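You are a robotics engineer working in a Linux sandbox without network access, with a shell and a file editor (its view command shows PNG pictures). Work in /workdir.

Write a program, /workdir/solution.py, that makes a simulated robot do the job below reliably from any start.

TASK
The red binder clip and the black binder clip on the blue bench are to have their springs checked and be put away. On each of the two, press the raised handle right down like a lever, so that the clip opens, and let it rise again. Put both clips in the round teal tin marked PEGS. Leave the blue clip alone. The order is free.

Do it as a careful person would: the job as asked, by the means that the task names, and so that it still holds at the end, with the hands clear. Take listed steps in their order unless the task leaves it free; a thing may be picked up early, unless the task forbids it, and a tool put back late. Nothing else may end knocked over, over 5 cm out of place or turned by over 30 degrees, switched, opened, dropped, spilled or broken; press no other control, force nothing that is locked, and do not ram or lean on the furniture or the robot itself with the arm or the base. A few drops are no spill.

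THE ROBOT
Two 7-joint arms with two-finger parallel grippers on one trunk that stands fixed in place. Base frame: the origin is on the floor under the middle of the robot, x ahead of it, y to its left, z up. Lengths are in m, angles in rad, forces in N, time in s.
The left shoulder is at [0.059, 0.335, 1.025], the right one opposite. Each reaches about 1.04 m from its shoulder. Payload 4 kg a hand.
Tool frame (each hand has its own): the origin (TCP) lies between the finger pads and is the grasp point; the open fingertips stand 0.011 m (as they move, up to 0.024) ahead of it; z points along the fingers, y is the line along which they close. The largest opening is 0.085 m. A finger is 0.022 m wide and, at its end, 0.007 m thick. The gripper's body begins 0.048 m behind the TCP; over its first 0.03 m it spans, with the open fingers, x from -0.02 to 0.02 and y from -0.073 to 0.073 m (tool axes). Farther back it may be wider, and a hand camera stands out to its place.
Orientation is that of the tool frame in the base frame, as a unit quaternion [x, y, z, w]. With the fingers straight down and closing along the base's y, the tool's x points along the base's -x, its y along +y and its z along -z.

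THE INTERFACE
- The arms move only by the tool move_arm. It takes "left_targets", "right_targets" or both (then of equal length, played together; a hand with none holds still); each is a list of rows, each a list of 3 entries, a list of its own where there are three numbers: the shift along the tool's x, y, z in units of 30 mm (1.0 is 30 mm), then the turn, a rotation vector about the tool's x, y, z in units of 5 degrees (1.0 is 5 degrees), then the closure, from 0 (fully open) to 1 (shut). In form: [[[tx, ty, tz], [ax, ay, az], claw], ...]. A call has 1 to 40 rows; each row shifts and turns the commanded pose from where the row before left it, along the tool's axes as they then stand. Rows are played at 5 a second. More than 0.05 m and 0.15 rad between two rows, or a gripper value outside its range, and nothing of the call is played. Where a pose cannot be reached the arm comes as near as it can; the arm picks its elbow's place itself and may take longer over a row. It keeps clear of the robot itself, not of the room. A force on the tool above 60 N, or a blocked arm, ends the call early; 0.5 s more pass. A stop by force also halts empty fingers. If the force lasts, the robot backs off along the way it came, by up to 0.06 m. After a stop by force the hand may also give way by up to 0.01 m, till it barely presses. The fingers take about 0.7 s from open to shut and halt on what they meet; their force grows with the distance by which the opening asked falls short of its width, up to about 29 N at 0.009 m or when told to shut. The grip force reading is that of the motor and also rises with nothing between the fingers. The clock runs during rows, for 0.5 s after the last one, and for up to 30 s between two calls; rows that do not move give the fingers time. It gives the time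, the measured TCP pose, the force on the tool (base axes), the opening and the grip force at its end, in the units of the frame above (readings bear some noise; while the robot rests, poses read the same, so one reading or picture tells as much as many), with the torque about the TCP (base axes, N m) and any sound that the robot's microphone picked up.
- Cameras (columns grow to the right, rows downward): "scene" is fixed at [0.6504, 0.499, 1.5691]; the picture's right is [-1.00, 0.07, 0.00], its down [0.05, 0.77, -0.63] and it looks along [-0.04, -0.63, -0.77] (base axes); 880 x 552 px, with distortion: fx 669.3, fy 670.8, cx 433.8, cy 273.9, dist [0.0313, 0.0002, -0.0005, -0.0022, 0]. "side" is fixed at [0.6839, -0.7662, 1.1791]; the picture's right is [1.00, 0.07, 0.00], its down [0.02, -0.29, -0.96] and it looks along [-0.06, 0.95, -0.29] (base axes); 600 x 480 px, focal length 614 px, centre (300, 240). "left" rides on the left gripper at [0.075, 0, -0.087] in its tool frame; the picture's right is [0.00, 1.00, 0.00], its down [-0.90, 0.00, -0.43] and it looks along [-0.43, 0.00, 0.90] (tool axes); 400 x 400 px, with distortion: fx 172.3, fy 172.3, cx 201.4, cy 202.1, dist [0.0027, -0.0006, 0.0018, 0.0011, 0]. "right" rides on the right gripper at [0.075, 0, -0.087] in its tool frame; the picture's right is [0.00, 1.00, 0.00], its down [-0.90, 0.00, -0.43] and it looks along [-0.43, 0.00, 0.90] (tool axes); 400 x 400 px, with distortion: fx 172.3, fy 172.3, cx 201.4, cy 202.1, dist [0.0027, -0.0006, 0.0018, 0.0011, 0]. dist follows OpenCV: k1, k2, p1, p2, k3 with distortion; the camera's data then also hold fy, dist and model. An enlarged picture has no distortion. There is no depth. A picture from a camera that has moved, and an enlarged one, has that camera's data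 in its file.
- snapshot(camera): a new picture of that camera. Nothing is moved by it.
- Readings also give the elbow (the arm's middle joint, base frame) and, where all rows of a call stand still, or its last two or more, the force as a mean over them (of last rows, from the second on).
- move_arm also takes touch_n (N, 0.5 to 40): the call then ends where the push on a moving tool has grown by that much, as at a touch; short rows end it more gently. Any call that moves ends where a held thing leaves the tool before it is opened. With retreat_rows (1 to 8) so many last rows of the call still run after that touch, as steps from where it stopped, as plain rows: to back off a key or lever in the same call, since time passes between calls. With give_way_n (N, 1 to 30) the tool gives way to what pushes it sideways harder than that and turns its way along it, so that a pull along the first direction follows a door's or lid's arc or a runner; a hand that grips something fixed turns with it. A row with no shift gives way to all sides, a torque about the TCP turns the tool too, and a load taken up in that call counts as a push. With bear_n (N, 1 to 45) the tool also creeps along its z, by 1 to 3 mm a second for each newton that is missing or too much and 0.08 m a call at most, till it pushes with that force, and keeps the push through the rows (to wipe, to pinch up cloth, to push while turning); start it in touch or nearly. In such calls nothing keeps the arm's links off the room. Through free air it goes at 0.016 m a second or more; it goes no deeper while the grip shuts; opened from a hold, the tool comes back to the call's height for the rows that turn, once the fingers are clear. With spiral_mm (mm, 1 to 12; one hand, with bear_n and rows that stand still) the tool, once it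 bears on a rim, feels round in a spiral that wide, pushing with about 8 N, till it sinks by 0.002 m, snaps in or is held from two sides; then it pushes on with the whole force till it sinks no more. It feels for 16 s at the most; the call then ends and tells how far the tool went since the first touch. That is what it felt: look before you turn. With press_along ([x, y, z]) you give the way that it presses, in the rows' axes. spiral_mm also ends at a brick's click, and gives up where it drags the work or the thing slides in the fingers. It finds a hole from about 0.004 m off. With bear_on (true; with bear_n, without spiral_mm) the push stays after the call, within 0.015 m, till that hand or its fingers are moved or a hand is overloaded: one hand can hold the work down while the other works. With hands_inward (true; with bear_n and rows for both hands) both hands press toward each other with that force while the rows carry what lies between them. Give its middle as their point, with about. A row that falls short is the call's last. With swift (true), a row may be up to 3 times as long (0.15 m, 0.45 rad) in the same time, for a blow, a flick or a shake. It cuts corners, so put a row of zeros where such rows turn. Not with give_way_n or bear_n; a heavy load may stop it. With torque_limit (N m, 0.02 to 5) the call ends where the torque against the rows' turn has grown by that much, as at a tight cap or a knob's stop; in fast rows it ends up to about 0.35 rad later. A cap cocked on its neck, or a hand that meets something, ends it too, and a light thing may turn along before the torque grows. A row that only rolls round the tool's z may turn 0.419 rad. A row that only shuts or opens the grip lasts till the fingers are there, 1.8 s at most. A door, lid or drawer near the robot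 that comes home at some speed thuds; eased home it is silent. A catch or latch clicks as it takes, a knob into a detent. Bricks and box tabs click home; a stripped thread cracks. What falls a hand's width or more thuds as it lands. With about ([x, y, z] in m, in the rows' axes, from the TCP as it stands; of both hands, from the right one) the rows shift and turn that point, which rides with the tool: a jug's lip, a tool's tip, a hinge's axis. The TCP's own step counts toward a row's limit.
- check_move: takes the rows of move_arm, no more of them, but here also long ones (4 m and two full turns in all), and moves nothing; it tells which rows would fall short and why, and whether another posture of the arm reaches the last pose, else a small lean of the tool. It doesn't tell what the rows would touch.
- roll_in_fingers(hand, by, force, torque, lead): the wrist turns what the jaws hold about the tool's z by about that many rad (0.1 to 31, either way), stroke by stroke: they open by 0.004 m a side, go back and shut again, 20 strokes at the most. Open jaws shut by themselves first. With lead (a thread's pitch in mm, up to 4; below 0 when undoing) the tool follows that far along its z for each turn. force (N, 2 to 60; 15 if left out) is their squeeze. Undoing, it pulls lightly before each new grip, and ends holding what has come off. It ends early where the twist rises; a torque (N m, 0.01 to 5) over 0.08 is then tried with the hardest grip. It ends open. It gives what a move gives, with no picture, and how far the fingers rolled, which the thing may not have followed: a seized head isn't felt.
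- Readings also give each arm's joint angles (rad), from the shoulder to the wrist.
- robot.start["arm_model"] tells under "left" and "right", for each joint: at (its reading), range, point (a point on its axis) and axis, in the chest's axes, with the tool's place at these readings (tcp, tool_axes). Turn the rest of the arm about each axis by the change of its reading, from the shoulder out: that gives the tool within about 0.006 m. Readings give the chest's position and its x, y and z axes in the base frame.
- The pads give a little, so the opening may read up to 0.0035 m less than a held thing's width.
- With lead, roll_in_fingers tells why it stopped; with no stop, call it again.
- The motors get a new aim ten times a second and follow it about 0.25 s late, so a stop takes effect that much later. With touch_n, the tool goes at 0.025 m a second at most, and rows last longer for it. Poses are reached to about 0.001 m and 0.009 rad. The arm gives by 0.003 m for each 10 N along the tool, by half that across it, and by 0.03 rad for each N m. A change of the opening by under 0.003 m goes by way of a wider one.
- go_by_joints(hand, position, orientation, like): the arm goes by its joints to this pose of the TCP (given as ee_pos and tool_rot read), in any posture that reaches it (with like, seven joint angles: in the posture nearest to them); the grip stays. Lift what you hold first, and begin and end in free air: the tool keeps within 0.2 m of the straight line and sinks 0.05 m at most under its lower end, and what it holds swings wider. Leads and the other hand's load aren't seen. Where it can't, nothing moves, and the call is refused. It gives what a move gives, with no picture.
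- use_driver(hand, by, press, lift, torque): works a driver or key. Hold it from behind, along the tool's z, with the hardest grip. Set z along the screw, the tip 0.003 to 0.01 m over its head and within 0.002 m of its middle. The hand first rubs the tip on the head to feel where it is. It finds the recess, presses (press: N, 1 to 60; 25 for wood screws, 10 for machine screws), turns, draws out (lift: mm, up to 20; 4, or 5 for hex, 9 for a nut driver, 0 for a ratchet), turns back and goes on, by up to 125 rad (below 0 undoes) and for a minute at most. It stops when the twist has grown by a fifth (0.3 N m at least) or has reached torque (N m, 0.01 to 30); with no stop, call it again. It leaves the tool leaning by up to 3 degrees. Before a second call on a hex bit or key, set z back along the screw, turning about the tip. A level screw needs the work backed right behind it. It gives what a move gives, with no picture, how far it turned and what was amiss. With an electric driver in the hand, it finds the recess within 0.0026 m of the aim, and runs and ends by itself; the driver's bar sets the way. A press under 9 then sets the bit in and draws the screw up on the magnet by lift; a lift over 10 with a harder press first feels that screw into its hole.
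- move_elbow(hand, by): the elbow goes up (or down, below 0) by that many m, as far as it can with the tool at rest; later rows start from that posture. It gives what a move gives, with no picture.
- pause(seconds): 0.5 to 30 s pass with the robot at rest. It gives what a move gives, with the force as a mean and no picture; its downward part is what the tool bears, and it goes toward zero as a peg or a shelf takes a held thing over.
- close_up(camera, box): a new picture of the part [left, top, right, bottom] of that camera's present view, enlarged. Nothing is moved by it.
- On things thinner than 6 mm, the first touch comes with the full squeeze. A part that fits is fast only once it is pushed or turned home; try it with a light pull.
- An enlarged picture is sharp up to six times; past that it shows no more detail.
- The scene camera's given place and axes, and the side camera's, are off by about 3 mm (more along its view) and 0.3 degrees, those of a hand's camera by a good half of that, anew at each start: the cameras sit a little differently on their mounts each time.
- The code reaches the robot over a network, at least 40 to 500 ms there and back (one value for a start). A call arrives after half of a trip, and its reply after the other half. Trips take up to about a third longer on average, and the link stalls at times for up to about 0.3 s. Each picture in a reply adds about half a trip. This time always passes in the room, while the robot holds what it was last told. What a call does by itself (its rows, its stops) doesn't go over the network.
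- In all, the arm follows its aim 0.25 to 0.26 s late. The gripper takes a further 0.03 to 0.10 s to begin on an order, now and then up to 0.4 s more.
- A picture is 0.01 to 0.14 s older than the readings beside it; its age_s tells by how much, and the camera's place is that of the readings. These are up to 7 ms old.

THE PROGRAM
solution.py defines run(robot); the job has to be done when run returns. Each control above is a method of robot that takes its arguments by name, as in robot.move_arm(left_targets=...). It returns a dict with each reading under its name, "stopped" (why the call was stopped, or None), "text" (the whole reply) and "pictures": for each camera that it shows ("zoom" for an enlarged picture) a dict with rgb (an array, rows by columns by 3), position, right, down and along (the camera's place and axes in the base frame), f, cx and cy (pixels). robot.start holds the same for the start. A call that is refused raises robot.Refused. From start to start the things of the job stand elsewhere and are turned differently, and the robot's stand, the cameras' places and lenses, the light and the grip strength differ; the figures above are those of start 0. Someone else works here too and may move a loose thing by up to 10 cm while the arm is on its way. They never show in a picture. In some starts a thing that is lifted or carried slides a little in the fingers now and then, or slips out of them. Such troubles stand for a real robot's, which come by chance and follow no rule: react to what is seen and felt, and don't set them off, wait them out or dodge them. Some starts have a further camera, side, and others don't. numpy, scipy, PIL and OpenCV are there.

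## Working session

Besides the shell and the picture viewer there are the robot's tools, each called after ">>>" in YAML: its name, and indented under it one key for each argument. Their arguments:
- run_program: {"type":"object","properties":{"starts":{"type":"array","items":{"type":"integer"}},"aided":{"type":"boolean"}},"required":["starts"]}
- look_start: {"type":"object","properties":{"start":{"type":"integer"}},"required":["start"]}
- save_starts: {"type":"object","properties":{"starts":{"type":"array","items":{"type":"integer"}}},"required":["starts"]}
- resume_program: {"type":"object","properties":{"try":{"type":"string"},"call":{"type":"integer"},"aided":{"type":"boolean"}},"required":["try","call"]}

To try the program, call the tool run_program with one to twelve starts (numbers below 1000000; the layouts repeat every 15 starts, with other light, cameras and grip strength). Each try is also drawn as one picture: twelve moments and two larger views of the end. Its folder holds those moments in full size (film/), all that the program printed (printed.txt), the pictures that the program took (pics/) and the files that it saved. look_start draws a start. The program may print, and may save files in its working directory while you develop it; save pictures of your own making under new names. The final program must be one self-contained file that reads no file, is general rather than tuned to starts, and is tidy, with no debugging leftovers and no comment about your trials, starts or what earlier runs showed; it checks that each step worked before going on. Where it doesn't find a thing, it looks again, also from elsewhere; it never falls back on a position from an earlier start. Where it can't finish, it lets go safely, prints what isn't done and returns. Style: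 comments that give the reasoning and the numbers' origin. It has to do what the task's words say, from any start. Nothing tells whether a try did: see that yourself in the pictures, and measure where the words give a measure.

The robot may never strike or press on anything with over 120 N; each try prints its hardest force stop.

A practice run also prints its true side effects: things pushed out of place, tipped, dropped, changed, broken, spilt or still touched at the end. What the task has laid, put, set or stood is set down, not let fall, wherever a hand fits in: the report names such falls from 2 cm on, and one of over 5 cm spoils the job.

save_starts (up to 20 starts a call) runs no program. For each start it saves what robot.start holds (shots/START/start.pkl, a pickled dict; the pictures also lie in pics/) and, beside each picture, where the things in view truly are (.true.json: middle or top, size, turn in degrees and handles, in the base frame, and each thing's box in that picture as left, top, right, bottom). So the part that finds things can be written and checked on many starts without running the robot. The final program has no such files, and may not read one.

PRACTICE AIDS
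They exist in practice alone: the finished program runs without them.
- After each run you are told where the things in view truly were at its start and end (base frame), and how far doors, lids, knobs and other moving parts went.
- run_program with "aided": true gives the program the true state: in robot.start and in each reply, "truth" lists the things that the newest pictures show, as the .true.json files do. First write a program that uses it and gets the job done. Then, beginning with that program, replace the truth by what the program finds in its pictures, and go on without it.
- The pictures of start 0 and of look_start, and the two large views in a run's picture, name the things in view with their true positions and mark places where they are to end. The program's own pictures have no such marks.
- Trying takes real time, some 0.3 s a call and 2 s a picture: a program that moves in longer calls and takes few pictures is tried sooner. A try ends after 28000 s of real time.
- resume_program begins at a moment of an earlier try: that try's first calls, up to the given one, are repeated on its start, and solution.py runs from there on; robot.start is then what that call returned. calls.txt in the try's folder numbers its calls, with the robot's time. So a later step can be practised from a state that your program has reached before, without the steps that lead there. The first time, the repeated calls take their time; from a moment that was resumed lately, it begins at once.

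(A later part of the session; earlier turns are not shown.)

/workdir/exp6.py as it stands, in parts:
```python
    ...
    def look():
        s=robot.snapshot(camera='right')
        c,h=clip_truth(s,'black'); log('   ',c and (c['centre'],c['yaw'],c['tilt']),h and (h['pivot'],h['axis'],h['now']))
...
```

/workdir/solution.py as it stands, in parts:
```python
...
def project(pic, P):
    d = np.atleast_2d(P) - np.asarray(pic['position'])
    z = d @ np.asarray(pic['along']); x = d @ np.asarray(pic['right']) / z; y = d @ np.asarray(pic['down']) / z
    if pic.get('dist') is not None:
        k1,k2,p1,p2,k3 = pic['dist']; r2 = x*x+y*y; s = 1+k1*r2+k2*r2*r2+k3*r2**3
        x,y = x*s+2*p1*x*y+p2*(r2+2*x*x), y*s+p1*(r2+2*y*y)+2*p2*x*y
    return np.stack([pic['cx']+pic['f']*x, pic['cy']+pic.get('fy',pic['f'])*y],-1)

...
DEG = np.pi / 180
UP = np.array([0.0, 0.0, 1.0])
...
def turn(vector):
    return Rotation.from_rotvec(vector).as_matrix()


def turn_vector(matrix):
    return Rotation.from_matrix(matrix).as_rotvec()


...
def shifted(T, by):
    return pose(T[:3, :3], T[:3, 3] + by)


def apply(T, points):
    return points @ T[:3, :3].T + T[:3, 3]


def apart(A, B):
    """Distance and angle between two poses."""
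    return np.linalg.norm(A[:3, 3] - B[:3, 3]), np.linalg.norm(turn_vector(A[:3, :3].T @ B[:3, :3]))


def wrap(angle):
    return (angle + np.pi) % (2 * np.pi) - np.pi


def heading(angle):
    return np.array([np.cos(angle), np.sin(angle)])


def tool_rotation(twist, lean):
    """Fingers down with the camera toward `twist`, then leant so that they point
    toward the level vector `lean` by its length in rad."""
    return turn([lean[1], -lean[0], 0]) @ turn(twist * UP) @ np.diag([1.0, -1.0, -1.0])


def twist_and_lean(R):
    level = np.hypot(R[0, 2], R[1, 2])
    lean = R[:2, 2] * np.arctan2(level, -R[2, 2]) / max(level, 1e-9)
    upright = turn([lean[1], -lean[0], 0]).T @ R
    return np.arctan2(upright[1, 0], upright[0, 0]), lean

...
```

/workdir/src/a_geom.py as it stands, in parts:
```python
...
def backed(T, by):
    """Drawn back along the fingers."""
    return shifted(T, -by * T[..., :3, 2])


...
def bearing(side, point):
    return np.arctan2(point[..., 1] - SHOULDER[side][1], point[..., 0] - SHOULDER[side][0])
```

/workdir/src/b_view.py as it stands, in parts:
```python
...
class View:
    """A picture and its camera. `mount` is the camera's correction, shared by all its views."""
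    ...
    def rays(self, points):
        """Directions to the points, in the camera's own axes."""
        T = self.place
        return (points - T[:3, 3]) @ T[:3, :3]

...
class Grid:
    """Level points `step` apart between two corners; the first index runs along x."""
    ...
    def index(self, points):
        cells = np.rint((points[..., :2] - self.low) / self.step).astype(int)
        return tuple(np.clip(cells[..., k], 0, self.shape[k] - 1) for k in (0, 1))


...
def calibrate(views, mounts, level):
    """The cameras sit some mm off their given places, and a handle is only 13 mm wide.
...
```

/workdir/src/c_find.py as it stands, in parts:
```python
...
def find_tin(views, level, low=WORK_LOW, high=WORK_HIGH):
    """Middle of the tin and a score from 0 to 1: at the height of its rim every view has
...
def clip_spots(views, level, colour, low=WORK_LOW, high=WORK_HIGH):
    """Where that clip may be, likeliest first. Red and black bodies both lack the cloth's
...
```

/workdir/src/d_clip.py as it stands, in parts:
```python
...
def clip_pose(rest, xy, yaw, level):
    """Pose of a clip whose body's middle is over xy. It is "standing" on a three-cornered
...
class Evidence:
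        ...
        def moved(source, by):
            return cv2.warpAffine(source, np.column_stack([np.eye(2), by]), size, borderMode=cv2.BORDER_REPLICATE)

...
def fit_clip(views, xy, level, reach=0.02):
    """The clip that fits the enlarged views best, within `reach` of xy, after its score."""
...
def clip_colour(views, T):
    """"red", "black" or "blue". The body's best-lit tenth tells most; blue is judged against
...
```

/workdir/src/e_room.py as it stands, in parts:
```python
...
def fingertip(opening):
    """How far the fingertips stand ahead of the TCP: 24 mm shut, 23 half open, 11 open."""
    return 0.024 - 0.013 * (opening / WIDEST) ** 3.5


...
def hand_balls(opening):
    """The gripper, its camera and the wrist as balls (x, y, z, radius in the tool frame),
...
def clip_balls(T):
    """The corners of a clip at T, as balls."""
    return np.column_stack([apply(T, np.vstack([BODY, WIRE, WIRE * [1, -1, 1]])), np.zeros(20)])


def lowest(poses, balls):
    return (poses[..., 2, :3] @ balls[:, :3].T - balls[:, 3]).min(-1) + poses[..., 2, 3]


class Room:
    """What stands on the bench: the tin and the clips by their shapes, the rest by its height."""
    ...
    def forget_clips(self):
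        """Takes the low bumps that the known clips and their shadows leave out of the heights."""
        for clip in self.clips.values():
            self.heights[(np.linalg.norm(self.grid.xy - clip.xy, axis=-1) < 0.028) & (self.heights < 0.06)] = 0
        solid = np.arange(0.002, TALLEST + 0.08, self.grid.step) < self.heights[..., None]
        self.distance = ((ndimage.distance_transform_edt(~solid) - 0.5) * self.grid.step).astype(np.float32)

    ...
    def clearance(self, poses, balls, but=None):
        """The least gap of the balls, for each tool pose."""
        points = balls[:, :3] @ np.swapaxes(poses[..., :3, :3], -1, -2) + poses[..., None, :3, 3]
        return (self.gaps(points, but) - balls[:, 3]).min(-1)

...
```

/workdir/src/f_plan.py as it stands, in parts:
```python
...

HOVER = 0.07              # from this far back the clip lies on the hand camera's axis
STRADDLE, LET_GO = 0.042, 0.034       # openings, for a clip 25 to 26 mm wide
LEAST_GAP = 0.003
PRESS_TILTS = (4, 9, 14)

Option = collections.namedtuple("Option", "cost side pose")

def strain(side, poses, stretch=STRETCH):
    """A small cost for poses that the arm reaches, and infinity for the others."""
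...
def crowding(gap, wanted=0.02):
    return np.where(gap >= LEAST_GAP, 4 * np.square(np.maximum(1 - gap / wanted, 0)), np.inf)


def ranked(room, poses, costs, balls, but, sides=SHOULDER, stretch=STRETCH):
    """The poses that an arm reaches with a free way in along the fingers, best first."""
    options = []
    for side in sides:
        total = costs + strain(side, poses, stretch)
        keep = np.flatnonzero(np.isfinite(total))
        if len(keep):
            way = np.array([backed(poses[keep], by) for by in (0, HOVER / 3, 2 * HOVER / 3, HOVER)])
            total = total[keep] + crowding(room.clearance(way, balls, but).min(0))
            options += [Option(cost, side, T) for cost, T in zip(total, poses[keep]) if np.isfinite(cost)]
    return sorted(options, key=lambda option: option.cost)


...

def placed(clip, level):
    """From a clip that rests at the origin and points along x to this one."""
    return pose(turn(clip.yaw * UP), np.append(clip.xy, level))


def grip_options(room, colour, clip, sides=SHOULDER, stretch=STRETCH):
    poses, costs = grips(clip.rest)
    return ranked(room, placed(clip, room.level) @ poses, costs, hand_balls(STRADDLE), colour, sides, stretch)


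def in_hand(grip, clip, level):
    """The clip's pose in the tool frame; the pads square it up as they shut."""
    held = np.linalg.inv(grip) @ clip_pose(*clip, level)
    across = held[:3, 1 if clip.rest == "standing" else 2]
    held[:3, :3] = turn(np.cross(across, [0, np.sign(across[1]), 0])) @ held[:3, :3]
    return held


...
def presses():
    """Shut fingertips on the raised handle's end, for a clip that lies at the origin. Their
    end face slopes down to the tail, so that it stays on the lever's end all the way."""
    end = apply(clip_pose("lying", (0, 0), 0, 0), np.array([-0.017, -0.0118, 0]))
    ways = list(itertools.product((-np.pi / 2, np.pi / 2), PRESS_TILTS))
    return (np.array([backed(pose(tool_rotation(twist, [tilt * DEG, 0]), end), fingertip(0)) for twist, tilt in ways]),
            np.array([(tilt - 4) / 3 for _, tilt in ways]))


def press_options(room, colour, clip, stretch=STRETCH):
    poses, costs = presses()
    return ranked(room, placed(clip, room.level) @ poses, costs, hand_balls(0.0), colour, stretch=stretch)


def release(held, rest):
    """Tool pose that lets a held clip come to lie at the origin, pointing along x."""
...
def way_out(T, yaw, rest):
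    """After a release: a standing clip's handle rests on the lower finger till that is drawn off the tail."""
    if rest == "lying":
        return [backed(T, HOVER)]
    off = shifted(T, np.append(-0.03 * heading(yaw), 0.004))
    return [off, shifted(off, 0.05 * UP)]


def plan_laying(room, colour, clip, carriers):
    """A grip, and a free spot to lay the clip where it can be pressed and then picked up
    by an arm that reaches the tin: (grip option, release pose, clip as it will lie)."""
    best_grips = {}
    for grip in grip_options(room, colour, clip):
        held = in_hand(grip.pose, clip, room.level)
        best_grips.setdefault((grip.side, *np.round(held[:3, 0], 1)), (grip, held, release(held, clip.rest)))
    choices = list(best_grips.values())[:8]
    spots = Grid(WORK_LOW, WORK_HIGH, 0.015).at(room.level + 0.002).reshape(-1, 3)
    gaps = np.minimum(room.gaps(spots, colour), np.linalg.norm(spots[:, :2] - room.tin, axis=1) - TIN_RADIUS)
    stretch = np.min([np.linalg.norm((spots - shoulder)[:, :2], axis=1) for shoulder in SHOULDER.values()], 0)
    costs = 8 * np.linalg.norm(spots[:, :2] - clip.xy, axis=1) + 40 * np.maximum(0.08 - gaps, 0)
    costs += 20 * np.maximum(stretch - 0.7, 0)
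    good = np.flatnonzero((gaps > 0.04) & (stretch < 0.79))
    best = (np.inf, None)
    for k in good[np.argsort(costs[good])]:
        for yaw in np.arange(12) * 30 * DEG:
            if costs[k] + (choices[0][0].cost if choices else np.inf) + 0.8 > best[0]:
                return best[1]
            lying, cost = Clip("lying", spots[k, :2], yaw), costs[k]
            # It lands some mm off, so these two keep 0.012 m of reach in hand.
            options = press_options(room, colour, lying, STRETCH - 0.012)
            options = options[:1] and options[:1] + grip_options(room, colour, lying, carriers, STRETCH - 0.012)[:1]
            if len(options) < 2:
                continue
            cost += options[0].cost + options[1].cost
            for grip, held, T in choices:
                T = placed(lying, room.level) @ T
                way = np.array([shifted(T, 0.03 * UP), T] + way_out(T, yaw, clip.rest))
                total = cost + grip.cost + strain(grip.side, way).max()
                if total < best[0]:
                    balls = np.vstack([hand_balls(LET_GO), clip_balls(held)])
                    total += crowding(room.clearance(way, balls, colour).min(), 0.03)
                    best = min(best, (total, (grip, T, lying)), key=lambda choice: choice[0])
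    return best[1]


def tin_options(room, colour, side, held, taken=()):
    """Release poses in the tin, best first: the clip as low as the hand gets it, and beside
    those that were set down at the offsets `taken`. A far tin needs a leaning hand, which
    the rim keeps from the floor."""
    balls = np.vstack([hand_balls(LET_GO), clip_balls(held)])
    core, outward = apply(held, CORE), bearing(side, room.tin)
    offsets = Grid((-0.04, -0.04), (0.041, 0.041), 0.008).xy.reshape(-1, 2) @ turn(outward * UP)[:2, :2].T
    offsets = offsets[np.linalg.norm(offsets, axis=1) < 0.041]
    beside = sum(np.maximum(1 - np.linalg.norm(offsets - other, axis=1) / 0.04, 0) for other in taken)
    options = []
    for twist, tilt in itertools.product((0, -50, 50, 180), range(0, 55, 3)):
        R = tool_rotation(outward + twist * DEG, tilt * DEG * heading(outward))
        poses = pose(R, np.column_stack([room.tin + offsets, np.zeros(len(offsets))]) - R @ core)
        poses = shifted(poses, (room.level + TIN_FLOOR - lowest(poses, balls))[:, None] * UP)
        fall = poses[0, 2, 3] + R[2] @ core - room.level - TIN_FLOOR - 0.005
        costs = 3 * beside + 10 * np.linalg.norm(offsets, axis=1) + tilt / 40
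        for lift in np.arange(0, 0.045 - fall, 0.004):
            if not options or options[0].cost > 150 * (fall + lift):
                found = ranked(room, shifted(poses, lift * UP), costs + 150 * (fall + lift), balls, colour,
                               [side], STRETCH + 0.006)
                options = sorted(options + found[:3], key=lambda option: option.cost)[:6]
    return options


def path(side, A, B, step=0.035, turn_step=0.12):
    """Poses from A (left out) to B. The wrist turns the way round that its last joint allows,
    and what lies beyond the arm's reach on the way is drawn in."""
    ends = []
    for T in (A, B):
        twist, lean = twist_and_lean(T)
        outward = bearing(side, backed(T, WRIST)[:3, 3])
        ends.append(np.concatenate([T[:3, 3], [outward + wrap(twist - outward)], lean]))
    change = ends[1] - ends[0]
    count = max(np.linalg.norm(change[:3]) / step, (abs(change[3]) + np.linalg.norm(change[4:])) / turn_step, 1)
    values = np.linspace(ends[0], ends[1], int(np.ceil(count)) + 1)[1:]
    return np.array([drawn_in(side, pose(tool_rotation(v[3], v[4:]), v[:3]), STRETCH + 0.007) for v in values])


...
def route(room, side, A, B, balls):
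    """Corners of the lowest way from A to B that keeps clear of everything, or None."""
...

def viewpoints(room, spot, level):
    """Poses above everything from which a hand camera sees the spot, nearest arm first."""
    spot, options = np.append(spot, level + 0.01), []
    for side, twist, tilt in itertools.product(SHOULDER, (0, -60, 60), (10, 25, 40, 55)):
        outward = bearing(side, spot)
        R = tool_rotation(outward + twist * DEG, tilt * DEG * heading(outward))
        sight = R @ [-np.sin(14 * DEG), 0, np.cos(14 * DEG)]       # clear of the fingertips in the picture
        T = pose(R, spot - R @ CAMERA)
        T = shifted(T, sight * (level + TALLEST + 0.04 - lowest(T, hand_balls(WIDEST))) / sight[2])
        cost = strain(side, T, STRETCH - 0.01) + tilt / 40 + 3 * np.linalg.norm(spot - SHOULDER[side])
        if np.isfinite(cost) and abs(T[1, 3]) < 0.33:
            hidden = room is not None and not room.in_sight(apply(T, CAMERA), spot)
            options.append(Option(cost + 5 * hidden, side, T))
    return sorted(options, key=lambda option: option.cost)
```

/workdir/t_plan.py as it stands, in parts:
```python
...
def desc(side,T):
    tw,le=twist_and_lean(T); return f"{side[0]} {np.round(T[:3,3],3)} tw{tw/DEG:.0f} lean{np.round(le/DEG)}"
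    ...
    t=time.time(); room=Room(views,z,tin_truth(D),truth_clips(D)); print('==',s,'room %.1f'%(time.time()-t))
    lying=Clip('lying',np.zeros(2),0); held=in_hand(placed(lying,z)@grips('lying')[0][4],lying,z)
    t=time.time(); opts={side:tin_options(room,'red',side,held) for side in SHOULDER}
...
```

```bash
cd /workdir; python3 - <<'EOF'
s=open('src/f_plan.py').read()
def between(s,a,b,new):
    i=s.index(a); j=s.index(b,i); return s[:i]+new+s[j:]
s=between(s,'HOVER = ','Option = ','''HOVER = 0.07              # from this far back the clip lies on the hand camera's axis
STRADDLE, LET_GO = 0.038, 0.034       # openings, for a clip 25 to 26 mm wide
LEAST_GAP = 0.003

''')
s=between(s,'def ranked','def placed','''def ranked(room, poses, costs, balls, but, stretch=STRETCH):
    """The poses that an arm reaches with a free way in along the fingers, best first.
    `costs` has the poses' own costs for each arm that may be used."""
    options = []
    for side in costs:
        total = costs[side] + strain(side, poses, stretch)
        keep = np.flatnonzero(np.isfinite(total))
        if len(keep):
            way = np.array([backed(poses[keep], by) for by in (0, HOVER / 3, 2 * HOVER / 3, HOVER)])
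            total = total[keep] + crowding(room.clearance(way, balls, but).min(0))
            options += [Option(cost, side, T) for cost, T in zip(total, poses[keep]) if np.isfinite(cost)]
    return sorted(options, key=lambda option: option.cost)


@functools.lru_cache
def grips(rest):
    """Tool poses that hold a clip which rests at the origin and points along x, and their costs."""
    T = clip_pose(rest, (0, 0), 0, 0)
    if rest == "standing":
        # By the handles' ends, its widest place. Fingertips 8 mm up can later roll it near the bench.
        spot, height, rolls = apply(T, np.array([-0.016, 0, 0])), 0.008, (0, -6, 6, -12, 12, -18, 18, -24, 24)
    else:
        # By the body's two ends, as low as the fingertips safely go.
        spot, height, rolls = apply(T, CORE), 0.002, (0,)
    poses, costs = [], []
    for flip, pitch, roll in itertools.product((0, np.pi), range(-40, 41, 10), rolls):
        R = turn([roll * DEG, 0, 0]) @ tool_rotation(flip, [pitch * DEG, 0])
        G = backed(pose(R, spot), fingertip(0.025) - 0.004)
        # Rolled, the upper finger has to stay low enough to meet its handle, and the lower one off the bench.
        above = min(lowest(G, hand_balls(0.025)) - height + 0.022 * abs(np.sin(roll * DEG)),
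                    lowest(G, hand_balls(STRADDLE)) - 0.0015)
        poses.append(backed(G, above / R[2, 2]))
        costs.append((pitch / 30) ** 2 + (roll / 9) ** 2)
    return np.array(poses), np.array(costs)


''')
s=between(s,'def grip_options','def in_hand','''def grip_options(room, colour, clip, further=None, stretch=STRETCH):
    """`further` has, for each arm and grip, the cost of what is to be done with it."""
    poses, costs = grips(clip.rest)
    costs = {side: costs + (further[side] if further else 0) for side in SHOULDER}
    return ranked(room, placed(clip, room.level) @ poses, costs, hand_balls(STRADDLE), colour, stretch)


''')
s=s.replace("(-np.pi / 2, np.pi / 2), PRESS_TILTS)","(-np.pi / 2, np.pi / 2), (4, 9, 14))")
s=s.replace("ranked(room, placed(clip, room.level) @ poses, costs, hand_balls(0.0), colour, stretch=stretch)","ranked(room, placed(clip, room.level) @ poses, dict.fromkeys(SHOULDER, costs), hand_balls(0.0), colour, stretch)")
s=between(s,'def plan_laying','    spots = Grid','''def plan_laying(room, colour, clip, choices, to_tin):
    """One of the choices (grip option, clip's pose in that hand) and a free spot to lay the clip,
    where it can be pressed and then picked up for the tin: (choice, release pose, clip as it will lie)."""
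    releases = [release(held, clip.rest) for _, held in choices]
''')
s=s.replace("if costs[k] + (choices[0][0].cost if choices else np.inf) + 0.8 > best[0]:","if costs[k] + choices[0][0].cost + 1.5 > best[0]:")
s=s.replace("lying, carriers, STRETCH","lying, to_tin, STRETCH")
s=s.replace("for grip, held, T in choices:","for (grip, held), T in zip(choices, releases):")
s=s.replace("(total, (grip, T, lying))","(total, ((grip, held), T, lying))")
s=between(s,'def tin_options','def path','''def tin_poses(room, side):
    """How deep the empty hand gets into the tin, for each lean and each spot of its fingertips.
    A far tin needs a leaning hand, which the rim keeps from the floor."""
    outward, balls = bearing(side, room.tin), hand_balls(LET_GO)
    offsets = Grid((-0.04, -0.04), (0.041, 0.041), 0.008).at(0).reshape(-1, 3) @ turn(outward * UP).T
    tips = np.append(room.tin, room.level) + offsets[np.linalg.norm(offsets, axis=1) < 0.041]
    poses = np.vstack([backed(pose(tool_rotation(outward + twist * DEG, tilt * DEG * heading(outward)), tips),
                              fingertip(LET_GO)) for twist in (0, -60, 60) for tilt in range(0, 55, 3)])
    poses = shifted(poses, (room.level + TIN_FLOOR + 0.001 - lowest(poses, balls))[:, None] * UP)
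    poses, found = poses[np.isfinite(strain(side, poses, STRETCH + 0.005))], []
    for _ in range(12):
        free = room.clearance(poses, balls) > 0.006
        found.append(poses[free])
        poses = shifted(poses[~free], 0.003 * UP)
    return np.vstack(found)


def tin_costs(room, poses, held, taken):
    """The poses raised till the held clip is on the tin's floor or above it, and their costs:
    it is to fall as little as can be, beside the clips at the offsets `taken` from the middle."""
    corners = clip_balls(held)
    poses = shifted(poses, np.maximum(room.level + TIN_FLOOR - lowest(poses, corners), 0)[:, None] * UP)
    clips = poses @ held
    core = clips[:, :3, :3] @ CORE + clips[:, :3, 3] - np.append(room.tin, room.level + TIN_FLOOR + 0.005)
    widest = np.linalg.norm(corners[:, :3] @ poses[:, :2, :3].swapaxes(1, 2) + (poses[:, None, :2, 3] - room.tin),
                            axis=-1).max(-1)
    beside = sum(np.maximum(1 - np.linalg.norm(core[:, :2] - other, axis=1) / 0.04, 0) for other in taken)
    costs = 200 * core[:, 2] + 3 * beside + 10 * np.linalg.norm(core[:, :2], axis=1) + 2 * (1 + poses[:, 2, 2])
    return poses, np.where((widest < TIN_RADIUS - 0.008) & (core[:, 2] < 0.04), costs, np.inf)


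def tin_options(room, colour, side, poses, held, taken):
    poses, costs = tin_costs(room, poses, held, taken)
    best = np.argsort(costs)[:150]
    balls = np.vstack([hand_balls(LET_GO), clip_balls(held)])
    return ranked(room, poses[best], {side: costs[best]}, balls, colour, STRETCH + 0.006)


def costs_to_tin(room, poses, taken):
    """For each arm and each grip of a lying clip, what its best release in the tin costs."""
    lying = Clip("lying", np.zeros(2), 0.0)
    costs = {side: np.array([tin_costs(room, poses[side], in_hand(grip, lying, 0), taken)[1].min(initial=np.inf)
                             for grip in grips("lying")[0]]) for side in poses}
    least = min(cost.min() for cost in costs.values())
    return {side: cost - (least if np.isfinite(least) else 0) for side, cost in costs.items()}


''')
s=s.replace("hidden = room is not None and not room.in_sight","hidden = not room.in_sight").replace("def viewpoints(room, spot, level):","def viewpoints(room, spot):").replace("np.append(spot, level + 0.01), []","np.append(spot, room.level + 0.01), []").replace("sight * (level + TALLEST","sight * (room.level + TALLEST")
open('src/f_plan.py','w').write(s)
EOF
cat > src/g_job.py <<'EOF'


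# ------------------------------------------------------------------- the job

CLIP_SCORE = 0.52         # clips fit with 0.56 or more, other things with under 0.5
TIN_SCORE = 0.45          # the tin fits with 0.6 or more, other things with under 0.36
# Camera stations 0.24 m over the bench, for the right hand and mirrored for the left:
# x, y, twist and outward lean. Their varied turns let the cameras' mounts be fitted.
STATIONS = ((0.60, -0.10, 120, 5), (0.58, -0.30, 60, 0), (0.57, -0.08, 0, 3), (0.68, -0.07, 0, 8),
            (0.68, -0.30, 0, 5), (0.79, -0.28, 0, 18), (0.79, -0.10, 0, 25), (0.72, -0.18, -50, 10))


class Retry(Exception):
    """A step did not work out; the hand is empty and the job goes on from a fresh look."""


class Hand:
    def __init__(self, robot, side):
        self.robot, self.side, self.reading = robot, side, robot.start
        self.opening, self.mirror = WIDEST, 1 if side == "right" else -1
        self.picture = robot.start["pictures"][side]
        self.camera = np.linalg.inv(self.pose) @ View(side, self.picture, np.zeros(6)).given
        self.rest = pose(tool_rotation(0, (0, 0)), [0.5, -0.3 * self.mirror, 1.03])

    def __getitem__(self, name):
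        return self.reading[f"{self.side}_{name}"]

    @property
    def pose(self):
        return pose(Rotation.from_quat(self["tool_rot"]).as_matrix(), self["ee_pos"])

    @property
    def holds(self):
        """Whether the fingers are kept apart by something as wide as a clip."""
        return self.opening + 0.002 < self["gripper_width"] < 0.03 and self["gripper_width"] > 0.01

    def rows(self, poses):
        rows = []
        for A, B in zip([self.pose] + list(poses), poses):
            step = np.linalg.inv(A) @ B
            rows.append([(step[:3, 3] / 0.03).tolist(), (turn_vector(step[:3, :3]) / (5 * DEG)).tolist(),
                         1 - self.opening / WIDEST])
        return rows

    def play(self, rows, **options):
        self.reading = self.robot.move_arm(**{f"{self.side}_targets": rows}, **options)
        return not self.reading["stopped"]

    def along(self, corners, step):
        ends = [self.pose] + list(corners)
        return [T for A, B in zip(ends, ends[1:]) if max(apart(A, B)) > 1e-4 for T in path(self.side, A, B, step)]

    def go(self, corners, step=0.035, **options):
        """Through the corners; False where something stopped the hand."""
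        poses = self.along(corners, step)
        return all(self.play(self.rows(poses[k:k + 40]), **options) for k in range(0, len(poses), 40))

    def settle(self, T):
        """Long moves end up to 5 mm off; a short one takes that out."""
        distance, angle = apart(self.pose, T)
        if distance > 0.0012 or angle > 0.015:
            self.go([T])

    def can_go(self, corners):
        return "would fall short" not in self.robot.check_move(
            **{f"{self.side}_targets": self.rows(self.along(corners, 0.035)[::3][:39] + [corners[-1]])})["text"]

    def fingers(self, opening):
        if opening != self.opening:
            self.opening = opening
            self.play(self.rows([self.pose] * 3))

    def unfold(self):
        """To the first station by the joints: from the folded start the shoulder may else swing round."""
        R = tool_rotation(120 * DEG * self.mirror, (0, 0))
        self.reading = self.robot.go_by_joints(
            hand=self.side, position=[0.56, -0.17 * self.mirror, 1.05],
            orientation=Rotation.from_matrix(R).as_quat().tolist(), like=[0.3, 0.55, 0, 1.2, 0, 1.35, 1.8])


class Job:
    def __init__(self, robot):
        self.robot = robot
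        self.hands = {side: Hand(robot, side) for side in SHOULDER}
        self.mounts = {camera: np.zeros(6) for camera in ("left", "right", "scene")}
        self.room = None
        self.checked = set()
        self.stowed = {}          # colour: where it was let go, from the tin's middle
        self.reach_in = None      # tin_poses of both arms, while the tin stays where it is

    # Looking

    def snapshot(self, camera):
        return View(camera, self.robot.snapshot(camera=camera)["pictures"][camera], self.mounts[camera])

    def close_up(self, hand, xy, half=0.055):
        """An enlarged view of a spot from where the hand is, or None if it is out of the picture."""
        view, spot = View(hand.side, hand.picture, self.mounts[hand.side]), np.append(xy, self.room.level + 0.01)
        view.given = hand.pose @ hand.camera
        middle, size = view.project(spot)[0], max(half * view.focal[0] / view.rays(spot)[2], 33)
        box = np.rint(np.concatenate([middle - size, middle + size])).astype(int)
        box = np.clip(box, 0, np.tile(view.size, 2))
        if min(box[2:] - box[:2]) < 1.3 * size:
            return None
        picture = self.robot.close_up(camera=hand.side, box=box.tolist())["pictures"]["zoom"]
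        return View(hand.side, picture, self.mounts[hand.side])

    def see_clip(self, hand, xy):
        """(colour, clip) of a clip within 0.02 m of xy, or (None, None)."""
        view = self.close_up(hand, xy)
        if view is not None:
            score, clip = fit_clip([view], xy, self.room.level)
            if score > CLIP_SCORE:
                return clip_colour([view], clip_pose(*clip, self.room.level)), clip
        return None, None

    def survey(self):
        """Looks the whole bench over with both hands, and finds the tin and the clips anew."""
        views = []
        for hand in self.hands.values():
            if self.room is None:
                hand.unfold()
                hand.go([hand.rest])
            else:
                self.park(hand)
        views.append(self.snapshot("scene"))
        for hand in self.hands.values():
            hand.fingers(STRADDLE)
            for x, y, twist, tilt in STATIONS[::-1]:
                place = np.array([x, y * hand.mirror, 1.0])
                lean = tilt * DEG * heading(bearing(hand.side, place))
                hand.go([pose(tool_rotation(twist * DEG * hand.mirror, lean), place)])
                views.append(self.snapshot(hand.side))
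            hand.go([hand.rest])
        level = calibrate(views, self.mounts, BENCH_GUESS) if self.room is None else self.room.level
        tin, score = find_tin(views, level)
        if score < TIN_SCORE:
            raise Retry("the tin is not to be seen")
        self.room, self.reach_in = Room(views, level, tin, {}), None
        tried = []
        for colour in ("red", "black", "blue"):
            # The blue clip is only looked for so as to keep clear of it.
            for xy in clip_spots(views, level, colour)[0][:4 if colour == "blue" else 8]:
                if colour in self.room.clips or colour in self.stowed:
                    break
                if np.linalg.norm(xy - tin) > TIN_RADIUS and all(np.linalg.norm(xy - t) > 0.02 for t in tried):
                    tried.append(xy)
                    self.inspect(xy)
        self.room.forget_clips()

    def inspect(self, xy, tries=1):
        """Looks at a spot from above, and notes the clip that is there."""
        for option in viewpoints(self.room, xy)[:3 * tries:3]:
            colour, clip = self.see_clip(self.travel(option.side, option.pose), xy)
            if colour:
                self.room.clips[colour] = clip
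                return

    def watch_tin(self, hand=None):
        """Whether the tin has been moved; it is then taken where it now is."""
        views = [self.snapshot("scene")] + ([self.snapshot(hand.side)] if hand else [])
        tin, score = find_tin(views, self.room.level, self.room.tin - 0.13, self.room.tin + 0.13)
        if score > TIN_SCORE and np.linalg.norm(tin - self.room.tin) > 0.005:
            self.room.tin, self.reach_in = tin, None
            return True
        return False

    # Moving

    def park(self, hand):
        if apart(hand.pose, hand.rest)[0] > 0.02:
            self.move(hand, hand.rest)

    def move(self, hand, T, held=None):
        balls = hand_balls(max(hand.opening, 0.025))
        corners = route(self.room, hand.side, hand.pose, T, balls if held is None else np.vstack([balls, clip_balls(held)]))
        if corners is None:
            raise Retry("no free way")
        if not hand.go(corners, 0.035 if held is None else 0.02) or apart(hand.pose, T)[0] > 0.015:
            raise Retry("the hand was held up on its way")

    def travel(self, side, T, held=None):
        """Takes that hand to T, with the other one out of the way."""
        for other in self.hands.values():
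            if other.side != side:
                self.park(other)
        self.move(self.hands[side], T, held)
        return self.hands[side]

    def approach(self, colour, option):
        """Hovers before the pose and looks once more, since the clip may have been moved.
        Returns the hand and the pose fitted to where the clip is."""
        before = self.room.clips[colour]
        hand = self.travel(option.side, backed(option.pose, HOVER))
        seen, clip = self.see_clip(hand, before.xy)
        if seen != colour:
            del self.room.clips[colour]
            raise Retry(f"the {colour} clip is not where it was")
        self.room.clips[colour] = clip
        if clip.rest != before.rest or np.linalg.norm(clip.xy - before.xy) > 0.006 or abs(wrap(clip.yaw - before.yaw)) > 0.15:
            raise Retry(f"the {colour} clip has shifted")
        return hand, placed(clip, self.room.level) @ np.linalg.inv(placed(before, self.room.level)) @ option.pose

    def lower(self, hand, T, way=None):
        """In to T, the last part slowly and ready to stop at a touch. Returns how far short it ended."""
        way = T[:3, 2] if way is None else way
        near = shifted(T, -0.028 * way)
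        hand.go([near], 0.015)
        hand.settle(near)
        hand.go([T], 0.003, touch_n=3)
        return (T[:3, 3] - hand.pose[:3, 3]) @ way

    # The steps

    def pick(self, colour, option):
        """Grips and lifts the clip. Returns the hand and the clip's pose in it."""
        hand, T = self.approach(colour, option)
        clip = self.room.clips[colour]
        if self.lower(hand, T) < 0.004:
            # The handles give from 10 N on, so they get no more; the body is firm.
            hand.fingers(0.019 if clip.rest == "standing" else 0.0)
        if not hand.holds:
            hand.fingers(STRADDLE)
            hand.go([backed(T, HOVER)], 0.015)
            raise Retry(f"the grip on the {colour} clip missed")
        held = in_hand(hand.pose, clip, self.room.level)
        del self.room.clips[colour]
        hand.go([backed(T, 0.02)], 0.008)
        return hand, held

    def carry(self, colour, hand, T, held):
        if hand.holds:
            self.travel(hand.side, T, held)
        if not hand.holds:
            raise Retry(f"the {colour} clip slipped")

    def to_tin(self):
        if self.reach_in is None:
            self.reach_in = {side: tin_poses(self.room, side) for side in SHOULDER}
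        return costs_to_tin(self.room, self.reach_in, self.stowed.values())

    def lay(self, colour):
        """Takes the clip to a free spot and lays it on its face."""
        clip, choices = self.room.clips[colour], {}
        for grip in grip_options(self.room, colour, clip, stretch=STRETCH + 0.005):
            held = in_hand(grip.pose, clip, self.room.level)
            choices.setdefault((grip.side, *np.round(held[:3, 0], 1)), (grip, held))
        plan = choices and plan_laying(self.room, colour, clip, list(choices.values())[:8], self.to_tin())
        if not plan:
            del self.room.clips[colour]
            raise Retry(f"there is no way to lay the {colour} clip")
        hand, held = self.pick(colour, plan[0][0])
        self.set_down(colour, hand, held, clip.rest, plan[2])

    def set_down(self, colour, hand, held, rest, lying):
        T = placed(lying, self.room.level) @ release(held, rest)
        self.carry(colour, hand, shifted(T, 0.028 * UP), held)
        self.lower(hand, T, -UP)
        hand.fingers(LET_GO)
        hand.go(way_out(hand.pose, lying.yaw, rest), 0.006)
        hand.fingers(STRADDLE)
        self.room.clips[colour] = lying
        self.look_again(colour, hand)

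    def look_again(self, colour, hand):
        xy = self.room.clips[colour].xy
        seen, clip = self.see_clip(hand, xy)
        if seen == colour:
            self.room.clips[colour] = clip
        else:
            guess = self.room.clips[colour]
            self.inspect(xy, 2)
            if self.room.clips[colour] is guess:
                del self.room.clips[colour]
                raise Retry(f"the {colour} clip is not where it was")

    def press(self, colour, option):
        """Presses the raised handle down to its stop and lets it rise."""
        hand, T = self.approach(colour, option)
        hand.fingers(0.0)
        near = shifted(T, 0.006 * UP)
        hand.go([shifted(T, 0.025 * UP)], 0.015)
        hand.go([near], 0.003, touch_n=3)
        hand.settle(near)

        def bear(force):
            hand.play(hand.rows([hand.pose] * 10), bear_n=force, bear_on=True,
                      press_along=(-UP @ hand.pose[:3, :3]).tolist())
            return hand.pose[2, 3]

        # The spring starts to give at 10 N, and at about 24 N the handle's end is 10 mm down, at its stop.
        top = bottom = bear(5)
        at_stop = False
        for force in (26, 32, 38, 44):
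            before, bottom = bottom, bear(force)
            if before - bottom < 0.0006 or top - bottom > 0.015:
                at_stop = 0.0088 < top - bottom < 0.015
                break
        back = bear(5)
        hand.go([shifted(hand.pose, 0.015 * UP)], 0.003)
        hand.go([backed(T, HOVER)], 0.015)
        hand.fingers(STRADDLE)
        self.look_again(colour, hand)
        if not at_stop or abs(top - T[2, 3]) > 0.006:
            raise Retry(f"the {colour} clip's handle did not go right down")
        self.checked.add(colour)

    def stow(self, colour, option):
        """Takes the lying clip to the tin and sets it down inside."""
        hand, held = self.pick(colour, option)
        for _ in range(4):
            self.to_tin()
            options = tin_options(self.room, colour, hand.side, self.reach_in[hand.side], held, self.stowed.values())
            if not options:
                break
            T = options[0].pose
            self.carry(colour, hand, backed(T, HOVER), held)
            if self.watch_tin(hand):
                continue
            self.lower(hand, T)
            offset = apply(hand.pose @ held, CORE)[:2] - self.room.tin
            hand.fingers(LET_GO)
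            hand.go([backed(hand.pose, HOVER)], 0.008)
            hand.fingers(STRADDLE)
            self.stowed[colour] = offset
            return
        raise Retry("the tin is out of this hand's reach")

    def step(self, colour):
        """Does the next thing that this clip needs."""
        if self.room is None or colour not in self.room.clips:
            return self.survey()
        self.watch_tin()
        clip, options = self.room.clips[colour], []
        if clip.rest == "lying":
            options = (grip_options(self.room, colour, clip, self.to_tin()) if colour in self.checked
                       else press_options(self.room, colour, clip))
        if not options:
            return self.lay(colour)
        return (self.stow if colour in self.checked else self.press)(colour, options[0])

    def do(self):
        for colour in ("black", "red"):
            for _ in range(8):
                if colour not in self.stowed:
                    try:
                        self.step(colour)
                    except Retry as trouble:
                        print(trouble)
        for option in viewpoints(self.room, self.room.tin)[:1]:
            self.close_up(self.travel(option.side, option.pose), self.room.tin, 0.09)
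        for hand in self.hands.values():
            self.park(hand)


def run(robot):
    Job(robot).do()
EOF
cat > hooks.py <<'EOF'


# ---- development hooks
import time as _time, pickle as _pickle, traceback as _tb
def _log(*a):
    with open('log.txt','a') as f: print(*a,file=f)
def _short(x):
    if isinstance(x,Hand): return x.side
    if isinstance(x,Clip): return '%s(%.4f,%.4f,%.0f)'%(x.rest,*x.xy,x.yaw/DEG)
    if isinstance(x,Option): return 'opt(%.1f %s %s)'%(x.cost,x.side,_short(x.pose))
    if isinstance(x,np.ndarray) and x.shape==(4,4):
        tw,le=twist_and_lean(x); return '[%.4f %.4f %.4f tw%.0f ln%.0f,%.0f]'%(*x[:3,3],tw/DEG,*(le/DEG))
    if isinstance(x,np.ndarray) and x.size<8: return str(np.round(x,4))
    if isinstance(x,(list,tuple)): return '('+' '.join(_short(y) for y in x[:5])+')'
    if isinstance(x,float): return '%.4f'%x
    return type(x).__name__ if isinstance(x,(View,Room,dict,np.ndarray)) else str(x)
_print=print
def print(*a): _log('PRINT',*a); _print(*a)
def _wrap(owner,name,enter=False,skip=1):
    f=owner[name] if isinstance(owner,dict) else getattr(owner,name)
    def g(*a,**k):
        if enter: _log('>>',name,_short(list(a[skip:])))
        t=_time.process_time(); r=f(*a,**k)
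        if not enter: _log('  ',name,_short(list(a[skip:])),'=',_short(r),'%.1fs'%(_time.process_time()-t))
        return r
    if isinstance(owner,dict): owner[name]=g
    else: setattr(owner,name,g)
for _n in ('survey','lay','press','stow','pick','set_down'): _wrap(Job,_n,True)
for _n in ('lower','watch_tin'): _wrap(Job,_n)
for _n in ('fit_clip','clip_colour','find_tin','calibrate'): _wrap(globals(),_n,skip=9)
_wrap(globals(),'plan_laying',skip=9)
class _Robot:
    def __init__(s,r): s._r=r; s.start=r.start; s.Refused=r.Refused; s.n=0
    def __getattr__(s,name):
        def g(**k):
            r=getattr(s._r,name)(**k); s.n+=1
            if name=='move_arm':
                side='left' if 'left_targets' in k else 'right'; rows=k[side+'_targets']
                T=pose(Rotation.from_quat(r[side+'_tool_rot']).as_matrix(),r[side+'_ee_pos'])
                heard=[l for l in r['text'].split('\n') if 'heard' in l]
                if T[2,3]<0.9 or r['stopped'] or heard:
                    _log('     #%d'%s.n,side[0],len(rows),_short(T),'w%.1f'%(1000*r[side+'_gripper_width']),'F%.0f'%np.linalg.norm(r[side+'_wrist_force']),{a:b for a,b in k.items() if a in('bear_n','touch_n')} or '',r['stopped'] or '',*heard)
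            if name=='close_up':
                o=''
                for t in r.get('truth') or []:
                    if t['name']=='binder clip': o+=' clip%s y%d t%d'%(t['centre'],t['yaw'],t['tilt'])
                    if 'clip handle' in t['name'] and 'blue' not in t['name']: o+=' %s ax%s now%s'%(t['name'][:5],t['axis'],t['now'])
                _log('     #%d zoom'%s.n,o)
            return r
        return g
_run=run
def run(robot):
    try: _run(_Robot(robot))
    except Exception: _log(_tb.format_exc()); raise
EOF
cat > build.sh <<'EOF'
#!/bin/bash
cd /workdir; cat src/*.py > solution.py; [ "$1" = final ] || cat hooks.py >> solution.py; python3 -c "import solution"; wc -l solution.py
EOF
chmod +x build.sh; ./build.sh
python3 - <<'EOF'
s=open('/workdir/t_plan.py').read()
i=s.index("    lying=Clip")
s=s[:i]+'''    t=time.time(); P={side:tin_poses(room,side) for side in SHOULDER}; C=costs_to_tin(room,P,[]); t=time.time()-t
    lying=Clip('lying',np.zeros(2),0); side=min(C,key=lambda k:C[k].min()); k=(C[side]+grips('lying')[1]).argmin(); held=in_hand(grips('lying')[0][k],lying,0)
    o=tin_options(room,'red',side,P[side],held,[]); print('  tin',k,'%.1f'%o[0].cost,desc(side,o[0].pose),'core h %.0f'%((apply(o[0].pose@held,CORE)[2]-z)*1000),'gap %.0f'%(1000*room.clearance(o[0].pose,hand_balls(LET_GO))),'%.1fs'%t)
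    for col in ('red','black'):
        clip,choices=room.clips[col],{}
        for grip in grip_options(room,col,clip,stretch=STRETCH+0.005):
            held=in_hand(grip.pose,clip,room.level); choices.setdefault((grip.side,*np.round(held[:3,0],1)),(grip,held))
        t=time.time(); p=choices and plan_laying(room,col,clip,list(choices.values())[:8],C)
        if not p: print('  ',col,'NO PLAN',len(choices)); continue
        (g,held),T,l=p; print('  ',col,'%.1f'%g.cost,desc(g.side,g.pose),'gap %.0f'%(1000*room.clearance(g.pose,hand_balls(STRADDLE),col)),'->',np.round(l.xy,3),round(l.yaw/DEG),'pick %.1f'%grip_options(room,col,l,C)[0].cost,'%.1fs'%(time.time()-t))
'''
open('/workdir/t_plan.py','w').write(s)
EOF
python3 t_plan.py
```

```text
1232 solution.py
== 15 room 3.3
  tin 12 2.8 r [ 0.855 -0.032  0.792] tw21 lean[22.  9.] core h 11 gap 7 4.1s
   red 1.3 l [0.751 0.157 0.792] tw-31 lean[3. 5.] gap 11 -> [0.72  0.135] 60 pick 0.8 0.2s
   black 0.1 r [ 0.667 -0.084  0.793] tw39 lean[0. 0.] gap 50 -> [ 0.645 -0.105] 210 pick 0.7 0.1s
== 18 room 3.1
  tin 12 7.6 l [0.988 0.101 0.806] tw-14 lean[ 47. -12.] core h 32 gap 7 0.9s
   red 1.4 l [0.765 0.216 0.792] tw78 lean[ 6. 29.] gap 19 -> [0.705 0.165] 120 pick 0.9 0.2s
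   black 0.2 r [ 0.781 -0.077  0.792] tw42 lean[7. 7.] gap 84 -> [ 0.705 -0.09 ] 120 pick 1.0 0.1s
== 22 room 3.1
  tin 4 1.3 l [0.723 0.079 0.79 ] tw-21 lean[0. 0.] core h 7 gap 8 5.9s
   red 6.7 l [0.793 0.221 0.793] tw-25 lean[ 8. 16.] gap 4 -> [0.66 0.21] 60 pick 0.3 0.0s
   black 0.1 l [ 0.658 -0.036  0.795] tw-38 lean[ 8. -6.] gap 20 -> [ 0.675 -0.06 ] 30 pick 0.4 0.0s
== 23 room 2.8
  tin 12 3.2 r [ 0.861 -0.037  0.791] tw20 lean[25.  9.] core h 11 gap 6 3.9s
   red 0.2 l [0.695 0.161 0.793] tw-35 lean[ 8. -6.] gap 27 -> [0.705 0.135] 60 pick 0.8 0.2s
   black 0.4 r [ 0.725 -0.133  0.792] tw137 lean[0. 0.] gap 36 -> [ 0.705 -0.105] 60 pick 0.9 0.0s
== 25 room 2.9
  tin 5 4.6 l [0.934 0.091 0.799] tw-16 lean[ 35. -10.] core h 18 gap 7 2.3s
   red 0.6 l [0.789 0.164 0.796] tw-151 lean[9. 5.] gap 30 -> [0.705 0.15 ] 90 pick 1.2 1.0s
   black 0.1 r [ 0.723 -0.11   0.795] tw41 lean[0. 0.] gap 57 -> [ 0.705 -0.09 ] 120 pick 1.4 0.7s
== 26 room 2.9
  tin 11 2.1 l [0.829 0.018 0.789] tw-22 lean[19. -8.] core h 7 gap 7 4.6s
   red 0.7 l [0.718 0.259 0.793] tw-96 lean[ 2. 20.] gap 19 -> [0.72 0.21] 120 pick 0.6 0.0s
   black 0.4 r [ 0.727 -0.112  0.793] tw87 lean[ 1. 10.] gap 27 -> [ 0.69 -0.06] 30 pick 0.7 0.0s
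== 27 room 2.7
  tin 3 7.0 r [ 0.958 -0.043  0.803] tw18 lean[43. 14.] core h 28 gap 6 1.6s
   red 1.9 l [0.898 0.065 0.791] tw6 lean[40.  4.] gap 21 -> [0.69 0.12] 210 pick 0.8 0.6s
   black 7.4 r [ 0.893 -0.175  0.791] tw103 lean[23.  5.] gap 51 -> [ 0.735 -0.165] 30 pick 0.9 0.0s
== 29 room 2.8
  tin 3 7.4 r [ 0.975 -0.022  0.802] tw19 lean[48. 16.] core h 29 gap 7 1.5s
   red 0.6 l [0.734 0.007 0.792] tw-5 lean[10. -1.] gap 14 -> [0.705 0.06 ] 0 pick 1.1 0.0s
   black 0.9 r [ 0.759 -0.083  0.791] tw-89 lean[6. 0.] gap 18 -> [ 0.735 -0.15 ] 60 pick 0.9 0.0s
```

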